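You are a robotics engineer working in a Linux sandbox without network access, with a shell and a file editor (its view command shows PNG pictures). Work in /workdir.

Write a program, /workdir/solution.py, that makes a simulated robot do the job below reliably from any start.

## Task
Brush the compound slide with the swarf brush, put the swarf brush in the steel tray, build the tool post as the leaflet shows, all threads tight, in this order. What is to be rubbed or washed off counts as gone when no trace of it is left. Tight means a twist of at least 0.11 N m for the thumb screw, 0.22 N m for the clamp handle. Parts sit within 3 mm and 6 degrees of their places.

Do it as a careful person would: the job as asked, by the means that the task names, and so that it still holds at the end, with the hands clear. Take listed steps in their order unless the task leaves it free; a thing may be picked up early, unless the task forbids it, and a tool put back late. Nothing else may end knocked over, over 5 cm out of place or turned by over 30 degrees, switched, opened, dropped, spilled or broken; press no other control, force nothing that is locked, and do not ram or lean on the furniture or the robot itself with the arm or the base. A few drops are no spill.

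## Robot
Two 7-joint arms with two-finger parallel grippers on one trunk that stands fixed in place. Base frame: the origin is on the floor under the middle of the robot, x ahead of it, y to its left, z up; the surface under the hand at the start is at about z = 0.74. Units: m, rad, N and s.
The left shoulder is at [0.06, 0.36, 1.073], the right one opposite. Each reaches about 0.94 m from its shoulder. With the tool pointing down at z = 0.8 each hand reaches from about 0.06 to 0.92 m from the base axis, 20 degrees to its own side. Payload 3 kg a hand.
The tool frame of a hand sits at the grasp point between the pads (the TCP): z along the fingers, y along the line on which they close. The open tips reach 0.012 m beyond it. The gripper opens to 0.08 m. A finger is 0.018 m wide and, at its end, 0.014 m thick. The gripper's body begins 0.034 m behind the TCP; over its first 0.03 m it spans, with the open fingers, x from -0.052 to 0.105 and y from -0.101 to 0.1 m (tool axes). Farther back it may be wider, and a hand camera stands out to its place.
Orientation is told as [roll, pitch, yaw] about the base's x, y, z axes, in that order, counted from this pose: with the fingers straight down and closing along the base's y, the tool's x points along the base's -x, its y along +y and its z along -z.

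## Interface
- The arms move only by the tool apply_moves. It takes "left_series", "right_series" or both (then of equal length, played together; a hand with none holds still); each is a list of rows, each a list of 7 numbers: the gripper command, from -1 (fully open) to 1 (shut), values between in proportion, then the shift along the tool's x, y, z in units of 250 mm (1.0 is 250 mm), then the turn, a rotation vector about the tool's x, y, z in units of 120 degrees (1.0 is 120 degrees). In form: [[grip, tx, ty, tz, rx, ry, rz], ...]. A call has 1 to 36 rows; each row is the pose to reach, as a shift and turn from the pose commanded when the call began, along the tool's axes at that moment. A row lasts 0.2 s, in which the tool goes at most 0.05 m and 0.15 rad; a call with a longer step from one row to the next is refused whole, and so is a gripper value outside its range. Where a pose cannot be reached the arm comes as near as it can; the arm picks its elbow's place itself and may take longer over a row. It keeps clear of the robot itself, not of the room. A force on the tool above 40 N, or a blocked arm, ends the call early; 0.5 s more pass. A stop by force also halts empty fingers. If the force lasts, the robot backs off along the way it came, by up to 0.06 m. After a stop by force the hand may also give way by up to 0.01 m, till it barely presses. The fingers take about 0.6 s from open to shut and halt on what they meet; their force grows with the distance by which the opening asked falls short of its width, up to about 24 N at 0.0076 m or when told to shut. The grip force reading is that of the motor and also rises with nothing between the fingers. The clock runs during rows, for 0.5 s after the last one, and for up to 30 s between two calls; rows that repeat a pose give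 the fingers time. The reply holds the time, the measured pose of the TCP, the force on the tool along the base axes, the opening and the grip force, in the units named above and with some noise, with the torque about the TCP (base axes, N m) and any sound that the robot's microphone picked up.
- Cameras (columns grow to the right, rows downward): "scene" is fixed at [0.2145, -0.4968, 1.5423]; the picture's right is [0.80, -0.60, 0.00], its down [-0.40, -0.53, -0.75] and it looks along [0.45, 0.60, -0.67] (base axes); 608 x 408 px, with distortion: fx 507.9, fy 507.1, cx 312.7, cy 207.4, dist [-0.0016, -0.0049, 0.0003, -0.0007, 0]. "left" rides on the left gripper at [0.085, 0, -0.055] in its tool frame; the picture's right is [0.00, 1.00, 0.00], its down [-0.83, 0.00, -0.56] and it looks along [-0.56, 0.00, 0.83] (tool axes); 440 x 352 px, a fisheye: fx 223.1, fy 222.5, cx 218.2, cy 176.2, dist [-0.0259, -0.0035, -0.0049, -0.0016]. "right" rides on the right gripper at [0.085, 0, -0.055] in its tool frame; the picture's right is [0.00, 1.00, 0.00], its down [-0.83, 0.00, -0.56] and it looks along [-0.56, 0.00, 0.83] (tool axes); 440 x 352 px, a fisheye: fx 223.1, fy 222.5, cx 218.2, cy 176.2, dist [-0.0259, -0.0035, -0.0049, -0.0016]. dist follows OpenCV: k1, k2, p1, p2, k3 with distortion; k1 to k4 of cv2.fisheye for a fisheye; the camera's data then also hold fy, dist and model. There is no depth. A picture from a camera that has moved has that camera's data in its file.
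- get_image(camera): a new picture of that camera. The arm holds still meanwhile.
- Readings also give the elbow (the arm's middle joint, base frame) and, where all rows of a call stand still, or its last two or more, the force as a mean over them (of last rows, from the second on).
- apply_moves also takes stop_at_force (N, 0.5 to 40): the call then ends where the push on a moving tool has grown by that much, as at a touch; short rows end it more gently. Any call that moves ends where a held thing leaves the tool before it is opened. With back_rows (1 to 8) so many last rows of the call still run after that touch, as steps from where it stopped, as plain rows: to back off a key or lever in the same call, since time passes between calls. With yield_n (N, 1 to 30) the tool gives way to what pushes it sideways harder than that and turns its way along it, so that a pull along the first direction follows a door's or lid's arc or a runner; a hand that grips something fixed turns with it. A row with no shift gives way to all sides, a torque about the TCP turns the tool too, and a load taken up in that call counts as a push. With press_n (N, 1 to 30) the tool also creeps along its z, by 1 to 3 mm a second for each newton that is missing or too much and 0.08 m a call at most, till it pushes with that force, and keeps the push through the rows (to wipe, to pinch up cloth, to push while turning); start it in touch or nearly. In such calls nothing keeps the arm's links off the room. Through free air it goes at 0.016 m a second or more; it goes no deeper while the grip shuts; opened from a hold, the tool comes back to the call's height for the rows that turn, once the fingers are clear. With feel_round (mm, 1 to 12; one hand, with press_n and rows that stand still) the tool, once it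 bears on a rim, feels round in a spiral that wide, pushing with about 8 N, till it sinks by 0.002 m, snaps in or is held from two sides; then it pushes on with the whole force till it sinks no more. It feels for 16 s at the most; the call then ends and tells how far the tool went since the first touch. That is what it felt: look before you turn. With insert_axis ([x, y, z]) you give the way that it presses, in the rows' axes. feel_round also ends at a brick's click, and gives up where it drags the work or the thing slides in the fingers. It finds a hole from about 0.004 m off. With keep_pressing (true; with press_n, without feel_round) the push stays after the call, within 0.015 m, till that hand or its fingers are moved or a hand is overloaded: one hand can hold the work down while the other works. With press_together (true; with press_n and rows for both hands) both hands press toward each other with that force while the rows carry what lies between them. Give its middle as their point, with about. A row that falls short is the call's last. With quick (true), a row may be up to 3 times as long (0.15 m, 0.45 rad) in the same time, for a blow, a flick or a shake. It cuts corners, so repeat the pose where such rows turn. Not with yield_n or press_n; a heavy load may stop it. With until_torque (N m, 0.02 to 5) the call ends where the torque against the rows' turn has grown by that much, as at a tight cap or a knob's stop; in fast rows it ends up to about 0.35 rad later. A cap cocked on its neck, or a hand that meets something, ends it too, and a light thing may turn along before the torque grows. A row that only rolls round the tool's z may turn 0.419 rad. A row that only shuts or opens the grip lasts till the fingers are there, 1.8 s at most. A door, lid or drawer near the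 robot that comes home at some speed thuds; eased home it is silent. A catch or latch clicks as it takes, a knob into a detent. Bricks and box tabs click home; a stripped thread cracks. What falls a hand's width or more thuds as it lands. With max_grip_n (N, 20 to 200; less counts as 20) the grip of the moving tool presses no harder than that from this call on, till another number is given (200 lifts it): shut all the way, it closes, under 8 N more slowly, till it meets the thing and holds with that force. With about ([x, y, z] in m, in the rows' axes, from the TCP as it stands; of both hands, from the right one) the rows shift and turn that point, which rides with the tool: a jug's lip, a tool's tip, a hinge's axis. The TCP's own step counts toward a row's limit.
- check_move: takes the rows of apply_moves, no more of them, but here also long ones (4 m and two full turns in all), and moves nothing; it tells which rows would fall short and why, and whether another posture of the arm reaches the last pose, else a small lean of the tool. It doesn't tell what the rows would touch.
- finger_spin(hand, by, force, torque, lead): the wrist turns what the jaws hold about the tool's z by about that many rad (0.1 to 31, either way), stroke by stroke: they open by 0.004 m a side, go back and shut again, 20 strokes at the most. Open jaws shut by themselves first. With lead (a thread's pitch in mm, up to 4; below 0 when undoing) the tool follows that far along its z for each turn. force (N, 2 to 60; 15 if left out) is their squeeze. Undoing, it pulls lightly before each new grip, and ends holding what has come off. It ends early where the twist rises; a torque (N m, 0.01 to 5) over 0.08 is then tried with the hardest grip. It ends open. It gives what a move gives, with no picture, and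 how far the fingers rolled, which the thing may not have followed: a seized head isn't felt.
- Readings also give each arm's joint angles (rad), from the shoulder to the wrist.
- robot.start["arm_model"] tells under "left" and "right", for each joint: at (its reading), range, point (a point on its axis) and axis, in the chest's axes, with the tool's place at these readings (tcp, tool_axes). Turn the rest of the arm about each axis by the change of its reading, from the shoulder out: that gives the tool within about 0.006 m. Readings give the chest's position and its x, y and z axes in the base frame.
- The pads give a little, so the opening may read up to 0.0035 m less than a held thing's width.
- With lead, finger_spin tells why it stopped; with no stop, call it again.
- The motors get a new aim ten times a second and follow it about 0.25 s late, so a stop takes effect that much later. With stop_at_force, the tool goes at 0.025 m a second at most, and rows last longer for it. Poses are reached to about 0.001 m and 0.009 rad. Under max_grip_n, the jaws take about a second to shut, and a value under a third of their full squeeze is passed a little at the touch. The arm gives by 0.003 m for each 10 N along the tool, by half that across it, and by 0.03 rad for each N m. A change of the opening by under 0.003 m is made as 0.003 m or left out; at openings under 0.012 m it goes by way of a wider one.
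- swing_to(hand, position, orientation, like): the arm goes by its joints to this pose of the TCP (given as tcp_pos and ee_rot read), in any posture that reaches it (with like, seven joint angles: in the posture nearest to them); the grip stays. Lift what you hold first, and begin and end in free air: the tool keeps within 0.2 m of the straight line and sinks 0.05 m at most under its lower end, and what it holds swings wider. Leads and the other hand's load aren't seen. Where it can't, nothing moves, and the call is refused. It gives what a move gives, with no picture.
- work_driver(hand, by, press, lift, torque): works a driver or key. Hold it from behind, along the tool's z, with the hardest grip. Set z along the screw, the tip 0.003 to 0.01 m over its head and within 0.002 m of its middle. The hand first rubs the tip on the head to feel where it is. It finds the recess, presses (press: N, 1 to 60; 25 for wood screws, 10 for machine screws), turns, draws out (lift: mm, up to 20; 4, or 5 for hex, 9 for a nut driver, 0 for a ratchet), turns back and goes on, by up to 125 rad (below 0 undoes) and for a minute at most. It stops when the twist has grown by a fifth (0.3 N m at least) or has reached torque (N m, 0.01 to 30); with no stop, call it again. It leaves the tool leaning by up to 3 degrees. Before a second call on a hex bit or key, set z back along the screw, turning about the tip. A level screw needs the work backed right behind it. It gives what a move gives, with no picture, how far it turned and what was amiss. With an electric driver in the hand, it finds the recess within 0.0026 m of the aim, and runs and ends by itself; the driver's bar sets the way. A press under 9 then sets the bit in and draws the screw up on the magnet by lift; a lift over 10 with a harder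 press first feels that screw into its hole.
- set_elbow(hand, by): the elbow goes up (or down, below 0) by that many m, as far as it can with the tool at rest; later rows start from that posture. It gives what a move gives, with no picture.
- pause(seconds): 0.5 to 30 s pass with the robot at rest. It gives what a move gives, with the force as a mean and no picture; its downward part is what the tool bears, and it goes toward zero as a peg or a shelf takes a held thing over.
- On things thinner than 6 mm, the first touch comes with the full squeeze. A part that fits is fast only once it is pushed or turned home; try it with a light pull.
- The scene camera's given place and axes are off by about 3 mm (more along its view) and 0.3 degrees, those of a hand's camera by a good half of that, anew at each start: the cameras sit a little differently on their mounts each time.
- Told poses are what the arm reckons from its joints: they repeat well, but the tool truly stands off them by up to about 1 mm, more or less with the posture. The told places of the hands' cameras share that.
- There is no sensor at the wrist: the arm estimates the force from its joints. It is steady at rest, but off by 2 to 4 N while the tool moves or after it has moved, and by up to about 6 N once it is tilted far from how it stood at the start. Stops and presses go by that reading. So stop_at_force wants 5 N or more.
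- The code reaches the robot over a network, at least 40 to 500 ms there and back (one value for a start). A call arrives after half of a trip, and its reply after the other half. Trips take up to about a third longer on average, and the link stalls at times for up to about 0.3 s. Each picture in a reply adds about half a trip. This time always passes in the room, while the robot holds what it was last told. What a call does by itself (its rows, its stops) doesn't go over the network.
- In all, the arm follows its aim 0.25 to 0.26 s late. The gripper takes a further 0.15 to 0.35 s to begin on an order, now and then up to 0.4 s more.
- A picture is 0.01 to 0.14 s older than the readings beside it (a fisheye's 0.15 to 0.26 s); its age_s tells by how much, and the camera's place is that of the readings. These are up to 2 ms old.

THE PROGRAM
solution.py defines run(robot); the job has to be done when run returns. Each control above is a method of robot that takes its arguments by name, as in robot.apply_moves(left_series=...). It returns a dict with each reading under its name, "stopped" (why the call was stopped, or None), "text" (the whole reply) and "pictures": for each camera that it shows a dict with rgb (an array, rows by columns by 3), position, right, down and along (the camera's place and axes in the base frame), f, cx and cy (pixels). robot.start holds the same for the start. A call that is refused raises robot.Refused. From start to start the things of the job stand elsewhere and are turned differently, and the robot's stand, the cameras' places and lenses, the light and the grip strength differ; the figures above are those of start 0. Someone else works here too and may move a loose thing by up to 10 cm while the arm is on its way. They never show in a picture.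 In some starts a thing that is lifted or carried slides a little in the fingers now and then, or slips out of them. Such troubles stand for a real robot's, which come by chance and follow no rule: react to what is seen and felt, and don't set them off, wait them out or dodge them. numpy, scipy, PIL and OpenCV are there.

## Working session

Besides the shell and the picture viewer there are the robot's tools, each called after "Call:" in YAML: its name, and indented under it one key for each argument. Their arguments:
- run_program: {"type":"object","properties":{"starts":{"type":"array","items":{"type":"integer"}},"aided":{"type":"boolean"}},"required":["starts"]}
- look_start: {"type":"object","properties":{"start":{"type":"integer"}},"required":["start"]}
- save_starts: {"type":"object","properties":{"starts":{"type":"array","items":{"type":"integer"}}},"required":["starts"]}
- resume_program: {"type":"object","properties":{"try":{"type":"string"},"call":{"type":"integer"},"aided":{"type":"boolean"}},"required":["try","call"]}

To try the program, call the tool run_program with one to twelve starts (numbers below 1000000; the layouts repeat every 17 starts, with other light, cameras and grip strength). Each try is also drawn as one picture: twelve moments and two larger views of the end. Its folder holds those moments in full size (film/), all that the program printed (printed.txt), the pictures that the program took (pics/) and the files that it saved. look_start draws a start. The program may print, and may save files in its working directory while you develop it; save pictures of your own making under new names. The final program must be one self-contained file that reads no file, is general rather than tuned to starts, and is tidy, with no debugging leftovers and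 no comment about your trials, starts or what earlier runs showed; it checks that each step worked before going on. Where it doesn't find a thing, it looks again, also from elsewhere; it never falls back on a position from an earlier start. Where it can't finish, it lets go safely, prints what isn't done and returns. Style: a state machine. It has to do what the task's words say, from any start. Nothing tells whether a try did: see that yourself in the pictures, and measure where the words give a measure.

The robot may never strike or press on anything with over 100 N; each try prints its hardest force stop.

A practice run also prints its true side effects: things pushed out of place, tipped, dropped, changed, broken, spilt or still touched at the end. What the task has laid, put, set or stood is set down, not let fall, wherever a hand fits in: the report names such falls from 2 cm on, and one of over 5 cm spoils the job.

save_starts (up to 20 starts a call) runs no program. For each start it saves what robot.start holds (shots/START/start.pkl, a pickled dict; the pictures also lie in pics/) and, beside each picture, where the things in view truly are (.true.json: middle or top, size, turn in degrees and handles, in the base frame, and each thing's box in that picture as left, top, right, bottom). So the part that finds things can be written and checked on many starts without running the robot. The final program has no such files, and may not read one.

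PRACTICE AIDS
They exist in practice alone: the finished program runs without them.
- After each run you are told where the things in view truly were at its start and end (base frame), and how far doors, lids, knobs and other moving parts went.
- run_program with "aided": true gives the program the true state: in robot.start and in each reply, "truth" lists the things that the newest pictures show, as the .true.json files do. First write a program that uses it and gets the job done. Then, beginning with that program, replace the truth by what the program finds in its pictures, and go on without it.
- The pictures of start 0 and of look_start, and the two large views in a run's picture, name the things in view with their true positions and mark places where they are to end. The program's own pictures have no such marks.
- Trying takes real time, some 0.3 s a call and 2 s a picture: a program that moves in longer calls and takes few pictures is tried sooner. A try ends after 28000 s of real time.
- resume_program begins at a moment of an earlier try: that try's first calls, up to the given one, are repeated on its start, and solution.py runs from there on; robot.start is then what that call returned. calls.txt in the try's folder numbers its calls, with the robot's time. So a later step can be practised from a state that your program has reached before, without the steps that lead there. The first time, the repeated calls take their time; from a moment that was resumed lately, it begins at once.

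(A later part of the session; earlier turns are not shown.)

```bash
cd /workdir && cat src/g* && cat tools/x_hub.py && cat tools/build.py
```

```text
# ---------------------------------------------------------------- the arms

TOUCH = 6.5


def pose_of(position, axes):
    pose = shift(*np.array(position) * 1000)
    pose[:3, :3] = Rotation.from_matrix(np.transpose(axes)).as_matrix()
    return pose


class Chain:
    """An arm's joints, to tell beforehand what it reaches and where its wrist will be."""

    def __init__(self, model, chest):
        self.at, (self.low, self.high) = np.array(model['at']), np.array(model['range']).T
        self.points = apply(chest, np.array(model['point']) * 1000)
        self.axes = unit(np.array(model['axis'])) @ chest[:3, :3].T
        self.tool = chest @ pose_of(model['tcp'], model['tool_axes'])

    def forward(self, joints):
        """For each row of joint angles: the tool's pose, and the points and axes of the joints."""
        turned, moved, points, axes = np.tile(np.eye(3), (len(joints), 1, 1)), 0, [], []
        for point, axis, angle in zip(self.points, self.axes, (joints - self.at).T[:, :, None, None]):
            points.append(turned @ point + moved)
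            axes.append(turned @ axis)
            cross = np.cross(np.eye(3), axis)
            turned = turned @ (np.eye(3) + np.sin(angle) * cross + (1 - np.cos(angle)) * (cross @ cross))
            moved = points[-1] - turned @ point
        poses = np.tile(np.eye(4), (len(joints), 1, 1))
        poses[:, :3, :3], poses[:, :3, 3] = turned, moved
        return poses @ self.tool, np.stack(points, 1), np.stack(axes, 1)

    def solve(self, poses):
        """Joint angles with the elbow up for each pose, and their strain: 0 at ease, infinite out of reach."""
        def bearing(vectors):
            return np.arctan2(vectors[..., 1], vectors[..., 0])

        joints = np.tile(self.at * (1, 0, 0, 0, 0, 0, 1) + (0, 0.8, 0, 1.3, 0, 1.0, 0), (len(poses), 1))
        swing = bearing(poses[:, :3, 3] - self.points[0]) - bearing(self.tool[:3, 3] - self.points[0])
        roll = bearing(poses[:, :2, 0] + poses[:, 1::-1, 1] * (-1, 1)) - bearing(self.tool[:3, 0])
        joints[:, 0] += swing * self.axes[0, 2]
        joints[:, 6] += (roll - swing) * self.axes[6, 2]
        for elbow_play in [0] * 6 + [0.4] * 8:
            reached, points, axes = self.forward(joints)
            turning = np.cross(reached[:, :3, :3], poses[:, :3, :3], axis=1).sum(2) / 2
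            error, play = np.c_[(poses - reached)[:, :3, 3] / 300, turning], np.array([1, 1, elbow_play, 1, 1, 1, 1])
            slopes = np.dstack([np.cross(axes, reached[:, None, :3, 3] - points) / 300, axes]) * play[:, None]
            stiffness = slopes @ np.swapaxes(slopes, 1, 2) + 3e-4 * np.eye(7)
            step = np.linalg.solve(stiffness, slopes @ error[..., None])[..., 0] * play
            joints += step / np.maximum(np.abs(step).max(1, keepdims=True) / 0.5, 1)
            joints[:, 3] = np.maximum(joints[:, 3], 0.58)
        middle = (self.low[6] + self.high[6]) / 2
        joints[:, 6] = (joints[:, 6] - middle + np.pi) % (2 * np.pi) + middle - np.pi
        room = np.minimum(joints - self.low, self.high - joints).min(1)
        strain = np.maximum(0.6 - room, 0) * 1.5 + np.maximum(0.95 - joints[:, 3], 0) * 5
        return joints, np.where((norm(error) < 0.002) & (room > 0.15), strain, np.inf)

    def wrist_points(self, joints):
        """Points round the underside of the wrist and the forearm."""
        _, points, axes = self.forward(joints)
        elbow, wrist, flange = points[:, 3], points[:, 4], points[:, 6]
        behind = flange + axes[:, 6] * dot(wrist - flange, axes[:, 6])[:, None]
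        middles = np.stack([behind, wrist, 0.75 * wrist + 0.25 * elbow, (wrist + elbow) / 2], 1)
        shell = np.vstack([-UP] + [circle(1, 0.55) * np.sin(slope) - UP * np.cos(slope) for slope in (0.6, 1.1)])
        return (middles[:, :, None] + 62 * shell).reshape(len(joints), -1, 3)


def between(start, end, stride):
    """Poses after start up to end, at most a stride and a slight turn apart."""
    step = step_between(start, end)
    count = int(max(norm(step[:3]) / stride, norm(step[3:]) / 0.12)) + 1
    return [nudged(start, step * (i + 1) / count) for i in range(count)]


class Arm:
    """One arm with its readings, its camera and the thing that it holds."""

    def __init__(self, robot, side):
        self.robot, self.side, start = robot, side, robot.start
        self.chain = Chain(start['arm_model'][side], pose_of(start['chest position'], start['chest axes']))
        self.lens = Lens(start['pictures'][side])
        self.offset, self.pads = np.eye(4), np.zeros(3)
        self.load = self.grasped = self.hold = self.width = self.square = self.aim = None
        self.read(start)
        self.asked = min(self.opening, WIDE_OPEN)
        self.mount = inv(self.told) @ self.view(start['pictures'][side]).told

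    def read(self, reply):
        position, angles, self.joints, self.force, opening = (
            np.array(reply[f'{self.side}_{name}']) for name in ('tcp_pos', 'ee_rot', 'joint angles', 'force', 'opening'))
        self.told = pose_of(position, (Rotation.from_euler('xyz', angles).as_matrix() * (-1, 1, -1)).T)
        self.opening, self.stopped, self.text = float(opening) * 1000, reply['stopped'], reply['text']
        if self.aim is None or self.stopped or 'is now the measured' in self.text or 'out of reach' in self.text:
            self.aim = self.told
        if self.load:
            self.load.pose = self.pose @ self.hold

    @property
    def pose(self):
        """Where the fingers truly are."""
        return self.told @ self.offset

    def view(self, picture=None):
        picture = picture or self.robot.get_image(camera=self.side)['pictures'][self.side]
        return View(picture, self.lens, Thing(hand_kind(self.opening), self.pose))

    def play(self, poses, openings=(), **options):
        """Go through the poses and any openings, one to a row; tell whether nothing stopped the arm.

        Rows count from the commanded pose, which is reckoned along and drawn toward the readings in free moves.
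        """
        poses, openings = list(poses), iter(openings)
        while poses:
            rows, start = [], self.aim
            while poses and len(rows) < 36:
                step = step_between(np.eye(4), inv(start) @ poses[0] @ inv(self.offset))
                if rows and norm(step[3:]) > 2.9:
                    break
                self.asked = next(openings, self.asked)
                rows.append([1 - 2 * self.asked / WIDE_OPEN, *step[:3] / 250, *step[3:] / np.radians(120)])
                self.aim = poses.pop(0) @ inv(self.offset)
            try:
                self.read(self.robot.apply_moves(**{f'{self.side}_series': np.array(rows).tolist()}, **options))
            except self.robot.Refused as refusal:
                self.aim = start
                raise Setback(f'a move was refused: {refusal}') from refusal
            if self.stopped or poses and 'out of reach' in self.text:
                return False
        if not options:
            lag = step_between(self.aim, self.told)
            trace('   lag', lag) if norm(lag[:3]) > 2.5 else None
            self.aim = nudged(self.aim, lag * np.repeat([1 - 1.2 / max(norm(lag[:3]), 1.7), 0.3], 3))
        return True

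    def short_of(self, pose):
        return norm((self.pose - pose)[:3, 3])

    def follow(self, poses, slack=4, openings=()):
        """Go through the poses, and make sure of ending within the slack of the last."""
        free = self.play(poses, openings)
        if free and slack < self.short_of(poses[-1]) < 20:
            free = self.play(self.path(poses[-1:]))
        if not free or self.short_of(poses[-1]) > slack:
            raise Setback(f'the {self.side} arm was held up: {self.stopped or "it fell short"}')

    def path(self, corners, stride=35):
        """The poses that go straight from corner to corner and come to rest."""
        poses = [self.pose]
        for corner in corners:
            poses += between(poses[-1], corner, stride) + [corner]
        return poses[1:] + poses[-1:]

    def move(self, *corners, stride=35, slack=4):
        self.follow(self.path(corners, stride), slack)

    def feel(self, goal, stride, force=TOUCH):
        """Go slowly toward the goal, but stop at a touch; tell whether there was none."""
        return self.play(self.path([goal], stride), stop_at_force=force)

    def rest(self, rows=3, **options):
        self.play([self.aim @ self.offset] * rows, **options)

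    def set_opening(self, opening):
        self.asked = float(np.clip(opening, 0, WIDE_OPEN))
        self.rest(2)

    def holds(self, width):
        """Whether the shut fingers stand as they do on a thing of this width, which dents the pads a little."""
        return width - 3.5 < self.opening < width + 0.3

    def points(self):
        """Points all round the hand and its load, in the tool frame."""
        points = [BODY_POINTS, finger_points(min(self.opening, self.asked), max(self.opening, self.asked))]
        if self.load:
            points.append(apply(self.hold, self.load.kind.skin[0][thinned(len(self.load.kind.skin[0]), 200)]))
        return np.vstack(points)

    def clear_heights(self, poses, terrain, margin=12):
        """The height for each pose from which on hand and load pass over everything by more than the margin."""
        points = apply(poses, self.points())
        return poses[..., 2, 3] + (terrain.height(points, margin) - points[..., 2]).max(-1) + margin + 2

    def raised(self, pose, terrain, least=0):
        """The pose raised by the least given, and further if it takes that to be clear of everything."""
        return shift(z=max(self.clear_heights(pose, terrain) - pose[2, 3], least)) @ pose

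    def vantage(self, points, terrain):
        """A pose, tilted as the hand is now, from which its camera sees the points well past fingers and load."""
        middle, eye = points.mean(0), self.mount[:3, 3]
        aim = point_in(self.pose @ self.mount, 150 * UP)
        places = spread_over(range(-120, 121, 20), range(-120, 121, 20), 0, range(-90, 91, 45))
        poses = shift(*middle) @ places @ shift(*-aim) @ self.pose
        poses[:, 2, 3] = np.maximum(poses[:, 2, 3], self.clear_heights(poses, terrain))
        rays = apply(inv(poses), points) - eye
        pixels = self.lens.project(rays @ self.mount[:3, :3])
        shown = sample(self.lens.usable.astype(np.float32), pixels + 0.1 * (pixels - self.lens.centre)) > 0.99
        for shape in hand_kind(self.opening).shapes + Thing(self.load.kind, self.hold).shapes():
            near, far = replace(shape, half=shape.half + 4).span(eye, unit(rays))
            shown &= (near > far) | (far < 0)
        back = point_in(poses, eye)[:, None] - points
        for way in (10, 20, 30, 45, 60):
            passing = points + way * unit(back)
            shown &= terrain.height(passing) < passing[..., 2]
        merit = shown.mean(1) ** 6 * (150 / norm(rays) * np.sqrt(np.clip(unit(back)[..., 2], 0, 0.8))).mean(1)
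        return poses[np.argmax(merit - 0.1 * self.chain.solve(poses)[1])]

    def mind_elbow(self, terrain):
        """Bring the elbow back up, high above the bench, if it has wandered far aside."""
        pose = shift(z=70) @ self.raised(self.pose, terrain)
        told = pose @ inv(self.offset)
        (joints,), (strain,) = self.chain.solve(told[None])
        if abs(joints[2] - self.joints[2]) < 0.6 or np.isinf(strain):
            return
        self.move(pose, slack=40)
        angles = Rotation.from_matrix(told[:3, :3] * (-1, 1, -1)).as_euler('xyz')
        trace('elbow', self.joints, joints)
        with suppress(self.robot.Refused):
            self.read(self.robot.swing_to(hand=self.side, position=(told[:3, 3] / 1000).tolist(),
                                          orientation=angles.tolist(), like=joints.tolist()))
            self.aim = self.told
            trace('swung', self.joints, self.short_of(pose))

    def travel(self, goal, terrain, slack=4):
        """Up, over and down to the goal, climbing no sooner than need be and turning the way that the joints allow."""
        self.mind_elbow(terrain)
        (joints,), _ = self.chain.solve(goal[None])
        shares = np.linspace(0, 1, 61)[:, None]
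        path = self.chain.forward(self.joints + shares * (joints - self.joints))[0]
        path[:, :3, 3] = self.pose[:3, 3] + shares * (goal - self.pose)[:3, 3]
        path[0], path[-1] = self.pose, goal
        needed, gone = self.clear_heights(path, terrain), norm((path - self.pose)[:, :2, 3])
        climb = np.minimum((needed - np.maximum(gone - 25, 0)).max() + gone, needed.max())
        path[:, 2, 3] = np.maximum(path[:, 2, 3], climb)
        steps = np.array([step_between(*pair) for pair in zip(path, path[1:])])
        stride = 22 if self.load else 40
        rows = np.r_[0, np.maximum(norm(steps[:, :3]) / stride, norm(steps[:, 3:]) / 0.13).cumsum()]
        marks = np.interp(np.linspace(0, rows[-1], int(rows[-1]) + 2)[1:], rows, np.arange(61)).clip(0, 59.999)
        over = [nudged(path[int(mark)], steps[int(mark)] * (mark % 1)) for mark in marks]
        up, down = between(self.pose, path[0], 25), between(path[-1], goal, 30)
        self.follow(up + up[-1:] + over + over[-1:] + down + [goal] * 2, slack)
def _ty(t):
    import re
    m = re.search(r'yaw \S+/(\S+)', _true(t)); return float(m[1]) if m and m[1] != 'None' else np.nan
_Y0 = {}
def _wrap(name):
    old = getattr(Job, name)
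    def new(self):
        seat = self.step.seat; nxt = old(self)
        if seat.twist and _D['truth']:
            s, t = self.bench.fitted[seat], self.bench.the(seat.carrier); i = SEATS.index(seat) - 5; rel = _ty(s) - _ty(t)
            if name == 'fit': _Y0[i] = rel + 360 * self.turned[seat]
            trace('REL', i, name, 'past', (_Y0.get(i, np.nan) - rel + 180) % 360 - 180, 'carrier', _ty(t))
        return nxt
    setattr(Job, name, new)
for _n in ('fit', 'screw_in', 'tighten', 'run_down', 'clamp'): _wrap(_n)
_all_steps = all_steps
def all_steps():
    return [s for s in _all_steps() if s.seat and s.seat.kind not in (SCREW, *TOOLS) or s.state is State.INSPECT]
_read = Arm.read
def _read2(self, reply):
    _read(self, reply); self.torque = np.array(reply[f'{self.side}_wrist_torque'])
Arm.read = _read2
_stroke = Worker.stroke
def _stroke2(arm, *a, **k):
    before = arm.torque; r = _stroke(arm, *a, **k); trace('  torque', before, arm.torque, 'opening', arm.opening); return r
Worker.stroke = staticmethod(_stroke2)
def _rel(self, name):
    s, t = self.bench.fitted[SEATS[-1]], self.bench.the(SLIDE)
    trace('REL', name, 'past', (_Y0.get(6, np.nan) - (_ty(s) - _ty(t)) + 180) % 360 - 180, 'carrier', _ty(t))
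_run_down = Job.run_down
def _rd(self):
    if not self.turned[SEATS[-1]]: _Y0[6] = _Y0.get(6, np.nan) + self.count_turn(SEATS[-1])
    return _run_down(self)
Job.run_down = _rd
"""build.py [final | <run folder> <call>]"""
import sys,glob,re
src=''.join(open(f).read() for f in sorted(glob.glob('/workdir/src/[a-y]_*.py')))
if sys.argv[1:2]==['final']:
    src=re.sub(r'(?m)^ *(trace|seen|offered|enter|swarfed)\(.*\n','',src)
else:
    res=f"'/workdir/runs/{sys.argv[1]}/state{int(sys.argv[2]):04d}.pkl'" if len(sys.argv)>2 and sys.argv[1]!='-' else 'None'
    src+=open('/workdir/tools/hooks.py').read()+f'RESUME={res}\n'+(open(sys.argv[3]).read() if len(sys.argv)>3 else '')
compile(src,'solution.py','exec'); open('/workdir/solution.py','w').write(src); print(len(src.split('\n')),'lines')
```

```bash
cd /workdir && ls runs | tail -20; for r in 046_start24 046_start30 046_start65 046_start34; do echo == $r; grep -n "CLAMP" runs/$r/log.txt | head -2; awk '/CLAMP/{f=1} f' runs/$r/log.txt | grep -E "stroke|torque|turned|REL|SETBACK" | cut -c1-170; done
```

```text
044_start74
045_start40
045_start57
045_start65
045_start74
046_start24
046_start30
046_start34
046_start65
047_start34
048_start34
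049_start34
050_start34
051_start34
052_start0
052_start10
052_start5
052_start59
053_start34
054_start34
== 046_start24
336:[453 1011s] ==== CLAMP clamp handle real 1191s
[453 1011s] turned 0.0 past -34.76
[453 1011s] plan stroke left 1.32 tilt 0.08 run 180 opening 41.1 [-0.   0.   0.5] -35.0
[459 1031s]    !! stopped in row 20 (left hand): the torque grew by the amount asked; the commanded pose is now the measured one stopped in row 20 (left hand): the torque
[459 1031s] stroke 0.6 119.76 92.31 force [-0.5 -0.7  0. ] STOP
[459 1031s]   torque [0.04 0.01 0.18] [ 0.09  0.1  -0.45] opening 27.8
[463 1036s] turned 60.54 past 25.77
[463 1036s] plan stroke left 1.94 tilt 20.08 run 120 opening 41.1 [ 0.   0.  -0.5] -35.0
[469 1053s]    !! stopped in row 11 (left hand): the torque grew by the amount asked; the commanded pose is now the measured one stopped in row 11 (left hand): the torque
[469 1053s] stroke 0.6 59.23 48.73 force [-1.8 -0.2  0.3] STOP
[469 1053s]   torque [0.49 0.11 0.06] [ 0.06  0.1  -0.13] opening 27.4
[473 1058s] turned 3.38 past 29.16
[473 1058s] plan stroke left 1.89 tilt 11.92 run 180 opening 41.1 [ 1.28 -0.89 -4.16] 145.0
[480 1079s]    !! stopped in row 5 (left hand): the torque grew by the amount asked; the commanded pose is now the measured one stopped in row 5 (left hand): the torque g
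[480 1079s] stroke 0.6 55.84 13.18 force [ 0.2 -3.2 -1. ] STOP
[480 1079s]   torque [-0.03  0.16 -0.12] [ 0.33  0.17 -0.34] opening 27.8
[484 1084s] turned 7.33 past 36.49
[484 1084s] plan stroke left 1.7 tilt 11.92 run 180 opening 41.1 [ 1.28 -0.89 -4.16] 145.0
[490 1099s]    !! stopped in row 4 (left hand): the torque grew by the amount asked; the commanded pose is now the measured one stopped in row 4 (left hand): the torque g
[490 1099s] stroke 0.6 48.51 12.12 force [ 0.3 -1.5 -1.4] STOP
[490 1099s]   torque [0.13 0.27 0.09] [ 0.3   0.09 -0.22] opening 27.8
[494 1104s] turned -5.91 past 30.58
[494 1104s] REL 6 clamp past 32.56 carrier -90.0
== 046_start30
227:[298 703s] ==== CLAMP clamp handle real 869s
[298 703s] turned 0.0 past -40.18
[298 703s] plan stroke left 1.24 tilt 0.04 run 180 opening 41.1 [-0.   0.   0.5] -35.0
[304 724s]    !! stopped in row 19 (left hand): the torque grew by the amount asked; the commanded pose is now the measured one stopped in row 19 (left hand): the torque 
[304 724s] stroke 0.6 125.18 88.01 force [ 1.4 -2.1 -0.4] STOP
[304 724s]   torque [0.34 0.04 0.16] [0.44 0.18 0.01] opening 27.7
[308 729s] turned 58.63 past 18.45
[308 729s] plan stroke left 1.83 tilt 4.97 run 180 opening 41.1 [ 0.   0.  -0.5] -35.0
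[314 745s]    !! stopped in row 9 (left hand): the torque grew by the amount asked; the commanded pose is now the measured one stopped in row 9 (left hand): the torque gr
[314 745s] stroke 0.6 66.55 35.88 force [ 2.9 -5.2  0.3] STOP
[314 745s]   torque [ 0.37 -0.14  0.4 ] [ 0.37 -0.07  0.27] opening 27.8
[318 751s] turned 6.59 past 25.04
[318 751s] plan stroke left 1.7 tilt 4.97 run 165 opening 41.1 [ 0.   0.  -0.5] -35.0
[324 766s]    !! stopped in row 7 (left hand): the torque grew by the amount asked; the commanded pose is now the measured one stopped in row 7 (left hand): the torque gr
[324 766s] stroke 0.6 59.96 25.15 force [-0.3 -1.5 -1.1] STOP
[324 766s]   torque [ 0.56 -0.12  0.21] [ 0.15 -0.17  0.2 ] opening 27.7
[328 772s] turned 2.06 past 27.09
[328 772s] REL 6 clamp past 28.24 carrier -90.0
== 046_start65
261:[357 796s] ==== CLAMP clamp handle real 953s
[357 796s] turned 0.0 past -85.86
[357 796s] plan stroke left 1.76 tilt 11.95 run 180 opening 41.1 [ 0.94 -0.66 -6.12] 145.0
[363 818s]    !! stopped in row 26 (left hand): the torque grew by the amount asked; the commanded pose is now the measured one stopped in row 26 (left hand): the torque 
[363 818s] stroke 0.6 170.86 123.14 force [ 0.3 -0.4 -1. ] STOP
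[363 818s]   torque [ 0.12 -0.04  0.23] [0.19 0.09 0.2 ] opening 27.8
[367 824s] turned 112.34 past 26.48
[367 824s] plan stroke left 1.36 tilt 0.06 run 180 opening 41.1 [-0.   0.   0.5] 145.0
[373 839s]    !! stopped in row 8 (left hand): the torque grew by the amount asked; the commanded pose is now the measured one stopped in row 8 (left hand): the torque gr
[373 839s] stroke 0.6 58.52 28.31 force [-3.6  0.2 -0.7] STOP
[373 839s]   torque [0.19 0.05 0.24] [ 0.15 -0.11  0.  ] opening 27.8
[377 844s] turned -3.0 past 23.48
[377 844s] plan stroke left 1.28 tilt 0.06 run 180 opening 41.1 [-0.   0.   0.5] 145.0
[383 861s]    !! stopped in row 9 (left hand): the torque grew by the amount asked; the commanded pose is now the measured one stopped in row 9 (left hand): the torque gr
[383 861s] stroke 0.6 61.52 35.3 force [-0.6 -0.7 -0.4] STOP
[383 861s]   torque [ 0.35 -0.11  0.07] [0.05 0.11 0.02] opening 27.8
[387 866s] turned 4.96 past 28.44
[387 866s] plan stroke left 1.41 tilt 0.06 run 180 opening 41.1 [-0.   0.   0.5] 145.0
[393 882s]    !! stopped in row 7 (left hand): the torque grew by the amount asked; the commanded pose is now the measured one stopped in row 7 (left hand): the torque gr
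[393 882s] stroke 0.6 56.56 29.39 force [-2.6  1.8 -0.7] STOP
[393 882s]   torque [ 0.04 -0.01  0.1 ] [-0.1  -0.09 -0.02] opening 27.8
[397 887s] turned 0.0 past 28.45
[397 887s] REL 6 clamp past 29.37 carrier -90.0
== 046_start34
240:[320 818s] ==== CLAMP clamp handle real 1022s
[320 818s] turned 0.0 past -42.13
[320 818s] plan stroke left 1.44 tilt 11.98 run 180 opening 41.1 [ 0.   0.  -0.5] 145.0
[326 840s]    !! stopped in row 19 (left hand): the torque grew by the amount asked; the commanded pose is now the measured one stopped in row 19 (left hand): the torque 
[326 840s] stroke 0.6 127.13 85.99 force [-0.5  0.2  0.4] STOP
[326 840s]   torque [-0.27  0.04  0.  ] [ 0.05 -0.04 -0.07] opening 27.6
[330 846s] turned 60.43 past 18.29
[330 846s] plan stroke left 1.24 tilt 0.02 run 180 opening 41.1 [-0.   0.   0.5] 145.0
[336 864s]    !! stopped in row 9 (left hand): the torque grew by the amount asked; the commanded pose is now the measured one stopped in row 9 (left hand): the torque gr
[336 864s] stroke 0.6 66.71 36.16 force [-2.   1.9  0.6] STOP
[336 864s]   torque [-0.03  0.01  0.2 ] [-0.09 -0.09 -0.21] opening 27.6
[340 870s] turned 5.54 past 23.83
[340 870s] plan stroke left 1.24 tilt 0.02 run 180 opening 41.1 [-0.   0.   0.5] 145.0
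[346 889s]    !! stopped in row 7 (left hand): the torque grew by the amount asked; the commanded pose is now the measured one stopped in row 7 (left hand): the torque gr
[346 889s] stroke 0.6 61.17 29.39 force [-0.1  1.5  0.4] STOP
[346 889s]   torque [-0.23 -0.05 -0.01] [-0.21 -0.09 -0.09] opening 27.6
[350 895s] turned 1.23 past 25.06
[350 895s] REL 6 clamp past 24.26 carrier -90.0
```

```bash
cd /workdir && for r in runs/05[1-4]*; do echo == $r; cut -c1-170 $r/log.txt | grep -vE "^ *[0-9.]+ +(view|seen)" | tail -40; done 2>/dev/null | head -170
```

```text
== runs/051_start34
[320 0s] plan stroke left 1.36 tilt 11.98 run 180 opening 41.1 [ 0.   0.  -0.5] 145.0
[324 833s] reached  [-0.07  0.4   0.04]
[325 833s] REL reached past -40.7 slide -90.0 torque [-0.18 -0.03  0.02] force [0.  0.  0.1] open 40.6 16s collar -87.0 washer -61.0 turret 180.0
[326 836s] grip clamp handle 27.6 [ 1.9 -0.5  0.6]
[327 839s] stroke 0.8 41 40.91 force [-0.1  2.7  0.8] 
[328 839s] REL hand 0.3 past 0.3 slide -90.0 torque [-0.02  0.13  0.06] force [-0.1  2.7  0.8] open 27.6 42s collar -87.0 washer -61.0 turret 180.0
[329 841s] stroke 0.8 10 9.91 force [0.4 0.3 0.6] 
[330 841s] REL hand 10.2 past 8.3 slide -90.0 torque [-0.01  0.04  0.11] force [0.4 0.3 0.6] open 27.6 52s collar -87.0 washer -61.0 turret 180.0
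[331 843s] stroke 0.8 10 9.17 force [ 0.4 -1.2  1. ] 
[332 843s] REL hand 19.4 past 14.3 slide -90.0 torque [0.1  0.01 0.37] force [ 0.4 -1.2  1. ] open 27.6 61s collar -87.0 washer -61.0 turret 180.0
[333 845s] stroke 0.8 10 9.4 force [-0.6  0.   1. ] 
[334 845s] REL hand 28.8 past 19.3 slide -90.0 torque [-0.01 -0.09  0.5 ] force [-0.6  0.   1. ] open 28.0 71s collar -87.0 washer -61.0 turret 180.0
[335 848s] stroke 0.8 10 9.45 force [-1.6 -0.5  1.2] 
[336 848s] REL hand 38.2 past 19.3 slide -90.0 torque [-0.14 -0.14  0.03] force [-1.6 -0.5  1.2] open 27.6 81s collar -87.0 washer -62.0 turret 180.0
[336 848s] END real 81s
== runs/052_start0
[506 1232s]      truth blue tool err [ 1.1 -0.7  0.1] tilt 0/0 yaw -0/-90.0 z 0.768 
[506 1232s] confirm red tool 0.77 0.75 [ 0.05  0.08 -0.54  0.17  0.    0.13]
[506 1232s]      truth red tool err [-0.3 -0.2 -0.5] tilt 0/0 yaw 180/90.0 z 0.768 
[506 1232s] confirm tool turret 0.75 0.52 [-0.21 -0.1   0.01  0.   -0.   -0.33]
[506 1232s]      truth tool turret err [-0.1  0.3 -0. ] tilt 0/0 yaw 86/176.0 z 0.802 
[506 1232s] confirm spacing collar 0.77 0.57 [-0.06  0.26 -0.   -0.    0.    0.01]
[506 1232s]      truth spacing collar err [-0.8  0.2 -0.2] tilt 0/0 yaw 2/-120.0 z 0.762 
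[506 1232s] confirm thumb screw 0.7 0.67 [ 0.39  0.25 -0.   -0.01  0.05  1.12]
[506 1232s]      truth thumb screw err [-0.5  0.6 -0. ] tilt 80/80 yaw -38/149.0 z 0.762 
[506 1232s] confirm thrust washer 0.71 0.6 [ 0.22 -0.08  0.   -0.    0.    0.  ]
[506 1232s]      truth thrust washer err [-0.6  0.1 -0.3] tilt 0/0 yaw -136/-90.0 z 0.764 
[506 1232s] confirm thumb screw 0.58 0.48 [-0.97  0.57 -0.   -0.05 -0.09  2.43]
[506 1232s]      truth thumb screw err [-0.   0.6 -0. ] tilt 80/80 yaw 20/-71.0 z 0.762 
[506 1232s] confirm thumb screw 0.5 0.41 [-1.44  0.02  1.78 -4.65  0.59 -5.83]
[506 1232s]      truth thumb screw err [-29.6 -43.4 -35.3] tilt 106/0 yaw -112/120.0 z 0.825 
[506 1232s] found 15 missing []
[506 1232s] ==== CLAMP clamp handle real 1531s
[506 1232s] plan stroke left 3.75 tilt 20.04 run 120 opening 41.1 [-1.03  0.    2.32] 0.0
[512 1257s] reached  [-0.43  0.08 -0.26]
[513 1259s] grip clamp handle 28.1 [-0.6 -0.1  0.7]
[514 1261s] stroke 0.8 31.52 31.05 force [-1.5 -2.3  0. ] 
[515 1261s] REL hand -10.6 past -10.69 torque [0.33 0.12 0.42] force [-1.5 -2.3  0. ] open 28.1
[516 1263s] stroke 0.8 10 8.77 force [-2.5 -2.1  0.7] 
[517 1263s] REL hand -1.8 past -4.69 torque [0.03 0.15 0.64] force [-2.5 -2.1  0.7] open 28.1
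[518 1265s] stroke 0.8 10 8.82 force [-4.8 -4.3  1.6] 
[519 1265s] REL hand 7.0 past -4.69 torque [0.   0.41 0.68] force [-4.8 -4.3  1.6] open 27.6
[520 1267s] stroke 0.8 10 9.0 force [-4.9 -2.4  0.9] 
[521 1267s] REL hand 16.0 past -4.69 torque [-0.23  0.4   0.7 ] force [-4.9 -2.4  0.9] open 27.6
[522 1268s] stroke 0.8 10 9.34 force [-8.7 -1.2  2.1] 
[523 1268s] REL hand 25.4 past -4.69 torque [-0.16  0.36  0.67] force [-8.7 -1.2  2.1] open 27.4
[524 1271s]    !! stopped in row 3 (left hand): the held thing left the tool; the commanded pose is now the measured one stopped in row 3 (left hand): the held thing left
[524 1271s] stroke 0.8 10 10.6 force [-9.4 -1.8 -0.3] STOP
[525 1271s] REL hand 36.0 past -4.69 torque [0.03 0.16 0.17] force [-9.4 -1.8 -0.3] open 0.0
[526 1274s]    lag [-3.1 -3.1 -1.1 -0.   0.  -0. ]
[527 1276s]    lag [ 5.98  4.31  1.81 -0.   -0.01  0.01]
[527 1276s] ==== FINISH  real 1605s
[528 1277s] elbow [-0.17  0.84  0.74  1.26 -0.54  1.25 -2.15] [ 0.32  0.7   0.    1.29  0.02  1.17 -2.41]
[529 1279s] swung [ 0.32  0.7   0.01  1.28  0.01  1.18 -2.4 ] 0.73
[530 1286s]    lag [ 0.85  1.96 -2.28 -0.    0.   -0.  ]
[530 1286s] END real 1612s
== runs/052_start10
[368 886s] turned 179.18 past -464.0
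[368 886s] plan stroke left 0.92 tilt 0.03 run 180 opening 41.1 [-0.   0.   0.5] 0.0
[373 902s] reached  [ 0.04  0.33 -0.08]
[374 904s] grip clamp handle 27.8 [ 1.6  2.5 -0.8]
[376 909s] stroke 0.6 180 180.49 force [-3.6  3.   0.6] 
[380 915s] confirm compound slide 0.79 0.74 [-0.16 -0.17 -0.    0.   -0.   -0.04]
[380 915s]      truth compound slide err [-0.  -0.4  0.2] tilt 0/0 yaw 90/-90.0 z 0.803 
[380 915s] seat clamp handle 0.63 0.33 [ 0.09 -0.03 -1.13  0.09  0.19  0.66]
[380 915s]      truth clamp handle err [ 0.5 -1.1  0.1] tilt 0/0 yaw -1/-1.0 z 0.869 
[380 915s] turned 179.83 past -284.17
[380 915s] plan stroke left 0.92 tilt 0.03 run 180 opening 41.1 [-0.   0.   0.5] 180.0
[385 931s] reached  [0.46 0.16 0.75]
[386 933s] grip clamp handle 27.8 [-0.7  3.4 -0.1]
[388 938s] stroke 0.6 180 180.32 force [-2.5  1.1 -0.4] 
[392 943s] confirm compound slide 0.78 0.68 [ 0.06  0.06 -0.    0.   -0.    0.01]
[392 943s]      truth compound slide err [ 0.  -0.3  0.2] tilt 0/0 yaw 90/-90.0 z 0.803 
[392 943s] seat clamp handle 0.69 0.45 [ 0.15  0.2  -0.95  0.06  0.14 -0.53]
[392 943s]      truth clamp handle err [ 0.6 -0.6 -0.4] tilt 0/0 yaw 179/179.0 z 0.869 
[392 943s] turned 179.7 past -104.47
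[392 943s] plan stroke left 0.92 tilt 0.04 run 180 opening 41.1 [-0.   0.   0.5] 0.0
[397 960s] reached  [0.44 0.25 0.28]
[398 962s] grip clamp handle 27.8 [ 1.2  1.9 -0.5]
[399 964s] stroke 0.6 64.47 64.52 force [ 1.2 -0.7 -1.2] 
[403 969s] confirm compound slide 0.73 0.73 [-0.38  0.55 -0.    0.    0.    0.08]
[403 969s]      truth compound slide err [-0.3  0.2  0.2] tilt 0/0 yaw 90/-90.0 z 0.803 
[403 969s] seat clamp handle 0.53 0.29 [ 0.01  0.07 -0.62 -0.24 -0.03  1.08]
[403 969s]      truth clamp handle err [-1.3  0.  -0.2] tilt 0/0 yaw 116/115.0 z 0.868 
[403 969s] turned 63.43 past -41.04
[403 969s] REL 6 run_down past -40.42 carrier -90.0
[403 969s] ==== CLAMP clamp handle real 1307s
[403 969s] plan stroke left 1.42 tilt 4.96 run 180 opening 41.1 [ 0.21 -0.15  2.49] 145.0
[407 984s] reached  [ 0.13  0.44 -0.3 ]
[408 986s] grip clamp handle 27.6 [-2.3  0.3  0.4]
[409 988s]    !! stopped in row 7 (left hand): the torque grew by the amount asked; the commanded pose is now the measured one stopped in row 7 (left hand): the torque gr
[409 988s] stroke 0.8 31.04 23.03 force [-2.1 -2.5 -0.6] STOP
[410 988s] REL hand -18.0 past -20.42 torque [0.01 0.11 0.31] force [-2.1 -2.5 -0.6] open 27.6
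[411 990s]    lag [ 0.6  -4.1   0.5  -0.01 -0.   -0.01]
[412 992s]    lag [-0.37  3.58 -0.39  0.    0.   -0.01]
[412 992s] ==== FINISH  real 1341s
[413 996s] END real 1344s
== runs/052_start5
[575 1330s] ==== CLAMP clamp handle real 1617s
[575 1330s] plan stroke left 3.57 tilt 5.04 run 180 opening 41.1 [-0.39  0.27  4.98] 145.0
[581 1354s] reached stopped in row 12 (left hand): the force on the tool changed by as much as was asked; the commanded pose now lies on the row's line, as far along as t
[581 1354s] SETBACK the fingers do not get round the thing
[581 1354s] ==== RECOVER clamp handle real 1636s
[583 1358s] ==== SURVEY clamp handle real 1642s
[594 1379s] elbow [-0.26  0.61  0.66  1.6  -0.59  0.86 -2.52] [ 0.29  0.51  0.    1.63 -0.11  0.76 -2.79]
[595 1381s] swung [ 0.29  0.51  0.    1.63 -0.11  0.76 -2.79] 0.43
[615 1420s] confirm tray 0.66 0.76 [ 0.07  0.21 -0.    0.   -0.   -0.  ]
[615 1420s]      truth tray err [-0.7 -0.5 -0. ] tilt 0/0 yaw 180/-90.0 z 0.764 
[615 1420s] confirm compound slide 0.67 0.45 [-0.38 -0.07  0.    0.    0.    0.05]
[615 1420s]      truth compound slide err [-0.2  0.6  0.2] tilt 0/0 yaw 90/-90.0 z 0.803 
[615 1420s] confirm swarf brush 0.71 0.71 [ 0.2   0.12 -0.05 -0.01 -0.18 -0.02]
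[615 1420s]      truth swarf brush err [-0.5  1.5  0.4] tilt 1/1 yaw -90/-90.0 z 0.768 
[615 1420s] confirm red tool 0.84 0.72 [ 0.25  0.16 -0.46  0.09  0.03  0.09]
[615 1420s]      truth red tool err [0.1 0.1 0.1] tilt 0/0 yaw -180/90.0 z 0.768 
[615 1420s] confirm blue tool 0.77 0.76 [ 0.21  0.02 -0.17 -0.01  0.06  0.05]
[615 1420s]      truth blue tool err [ 0.4 -0.2 -0.1] tilt 0/0 yaw -0/-90.0 z 0.768 
[615 1420s] confirm tool turret 0.73 0.53 [ 0.72  0.    0.    0.   -0.01  0.09]
[615 1420s]      truth tool turret err [-0.2  0.1 -0. ] tilt 0/0 yaw 88/-2.0 z 0.802 
[615 1420s] confirm spacing collar 0.85 0.61 [ 0.21  0.18 -0.   -0.   -0.    0.  ]
[615 1420s]      truth spacing collar err [-0.4 -0.1 -0.2] tilt 0/0 yaw -29/6.0 z 0.762 
[615 1420s] confirm thrust washer 0.85 0.57 [ 0.03  0.13  0.   -0.    0.   -0.  ]
[615 1420s]      truth thrust washer err [-0.3  0.1 -0.5] tilt 0/0 yaw -141/-90.0 z 0.764 
[615 1420s] confirm thumb screw 0.78 0.59 [ 0.06  0.14  0.    0.03 -0.01 -0.21]
[615 1420s]      truth thumb screw err [-0.3  0.4  0. ] tilt 80/80 yaw -4/-142.0 z 0.762 
[615 1420s] confirm thumb screw 0.74 0.5 [ 0.12  0.18  0.02 -0.08 -0.53  0.08]
[615 1420s]      truth thumb screw err [-0.1 -0.  -0.1] tilt 109/110 yaw -8/172.0 z 0.755 
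[615 1420s] confirm thumb screw 0.73 0.5 [ 0.1   0.11  0.    0.02 -0.01  0.67]
[615 1420s]      truth thumb screw err [ 0.2  1.1 -0.1] tilt 80/80 yaw 151/58.0 z 0.747 
[615 1420s] found 15 missing []
[615 1420s] ==== CLAMP clamp handle real 1692s
[615 1420s] plan stroke left 3.26 tilt 0.07 run 180 opening 41.1 [-0.   0.   2.5] 145.0
[621 1444s] reached  [0.79 0.52 3.68]
[621 1444s] SETBACK the fingers do not get round the thing
[621 1444s] ==== RECOVER clamp handle real 1710s
[622 1446s]    lag [0.81 0.5  3.68 0.   0.   0.  ]
[623 1448s] ==== FINISH clamp handle real 1717s
[624 1452s]    lag [-0.86 -0.51 -3.34 -0.    0.    0.  ]
[624 1452s] END real 1720s
== runs/052_start59
[627 1494s] ==== RECOVER clamp handle real 1785s
[628 1496s]    lag [0.66 0.31 3.88 0.   0.   0.  ]
[629 1498s] ==== SURVEY clamp handle real 1792s
[630 1499s]    lag [-0.61  0.21 -3.2  -0.   -0.   -0.  ]
[640 1518s] elbow [-0.27  0.9   0.98  1.42 -0.97  1.05 -2.26] [ 0.41  0.63  0.    1.47 -0.14  0.81 -2.65]
[641 1521s] swung [ 0.38  0.63  0.04  1.48 -0.17  0.8  -2.63] 0.22
[658 1554s] elbow [-0.12  0.82  0.74  1.42 -0.79  0.94 -2.31] [ 0.42  0.67  0.    1.46 -0.16  0.78 -2.62]
[659 1556s] swung [ 0.4   0.67  0.03  1.46 -0.18  0.79 -2.6 ] 0.91
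[663 1561s] confirm tray 0.69 0.6 [-0.16 -0.18 -0.    0.   -0.    0.02]
[663 1561s]      truth tray err [-0.8  0.1 -0. ] tilt 0/0 yaw -180/-90.0 z 0.764 
[663 1561s] confirm compound slide 0.72 0.32 [ 0.36  0.26  0.   -0.    0.   -0.16]
[663 1561s]      truth compound slide err [0.5 0.6 0.2] tilt 0/0 yaw 90/-90.0 z 0.803 
[663 1561s] confirm swarf brush 0.74 0.72 [-0.09  0.02  0.33 -0.08 -0.07 -0.05]
[663 1561s]      truth swarf brush err [-0.7  2.   0.7] tilt 1/1 yaw -90/-90.0 z 0.768 
[663 1561s] confirm red tool 0.8 0.75 [ 0.01  0.05 -0.93  0.    0.07 -0.03]
[663 1561s]      truth red tool err [ 0.2  0.1 -0.4] tilt 0/0 yaw 177/87.0 z 0.768 
[663 1561s] confirm blue tool 0.84 0.8 [-0.06 -0.2  -0.01  0.13 -0.01 -0.08]
[663 1561s]      truth blue tool err [0.2 0.3 0.1] tilt 1/0 yaw -0/-90.0 z 0.768 
[663 1561s] confirm tool turret 0.72 0.28 [-0.4  0.2  0.   0.  -0.   0.2]
[663 1561s]      truth tool turret err [-0.3  0.7 -0. ] tilt 0/0 yaw 88/178.0 z 0.802 
[663 1561s] confirm spacing collar 0.86 0.62 [ 0.21  0.48 -0.   -0.    0.   -0.01]
[663 1561s]      truth spacing collar err [-0.4  0.  -0.2] tilt 0/0 yaw 171/-83.0 z 0.762 
[663 1561s] confirm thrust washer 0.79 0.62 [ 0.05 -0.36  0.    0.    0.   -0.  ]
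[663 1561s]      truth thrust washer err [-0.5 -0.9 -0.1] tilt 0/0 yaw -104/-90.0 z 0.764 
[663 1561s] confirm thumb screw 0.73 0.64 [ 0.14  0.5  -0.   -0.    0.01  0.31]
[663 1561s]      truth thumb screw err [0.6 0.2 0. ] tilt 80/80 yaw -102/42.0 z 0.762 
[663 1561s] confirm thumb screw 0.72 0.56 [ 0.2   0.13  0.   -0.04  0.03 -0.47]
[663 1561s]      truth thumb screw err [-0.5  1.  -0. ] tilt 80/80 yaw 130/57.0 z 0.747 
[663 1561s] confirm thumb screw 0.68 0.4 [ 0.13 -0.27  0.13 -0.35 -0.17  1.13]
[663 1561s]      truth thumb screw err [-0.4 -0.6  0.4] tilt 48/51 yaw -26/176.0 z 0.756 
```

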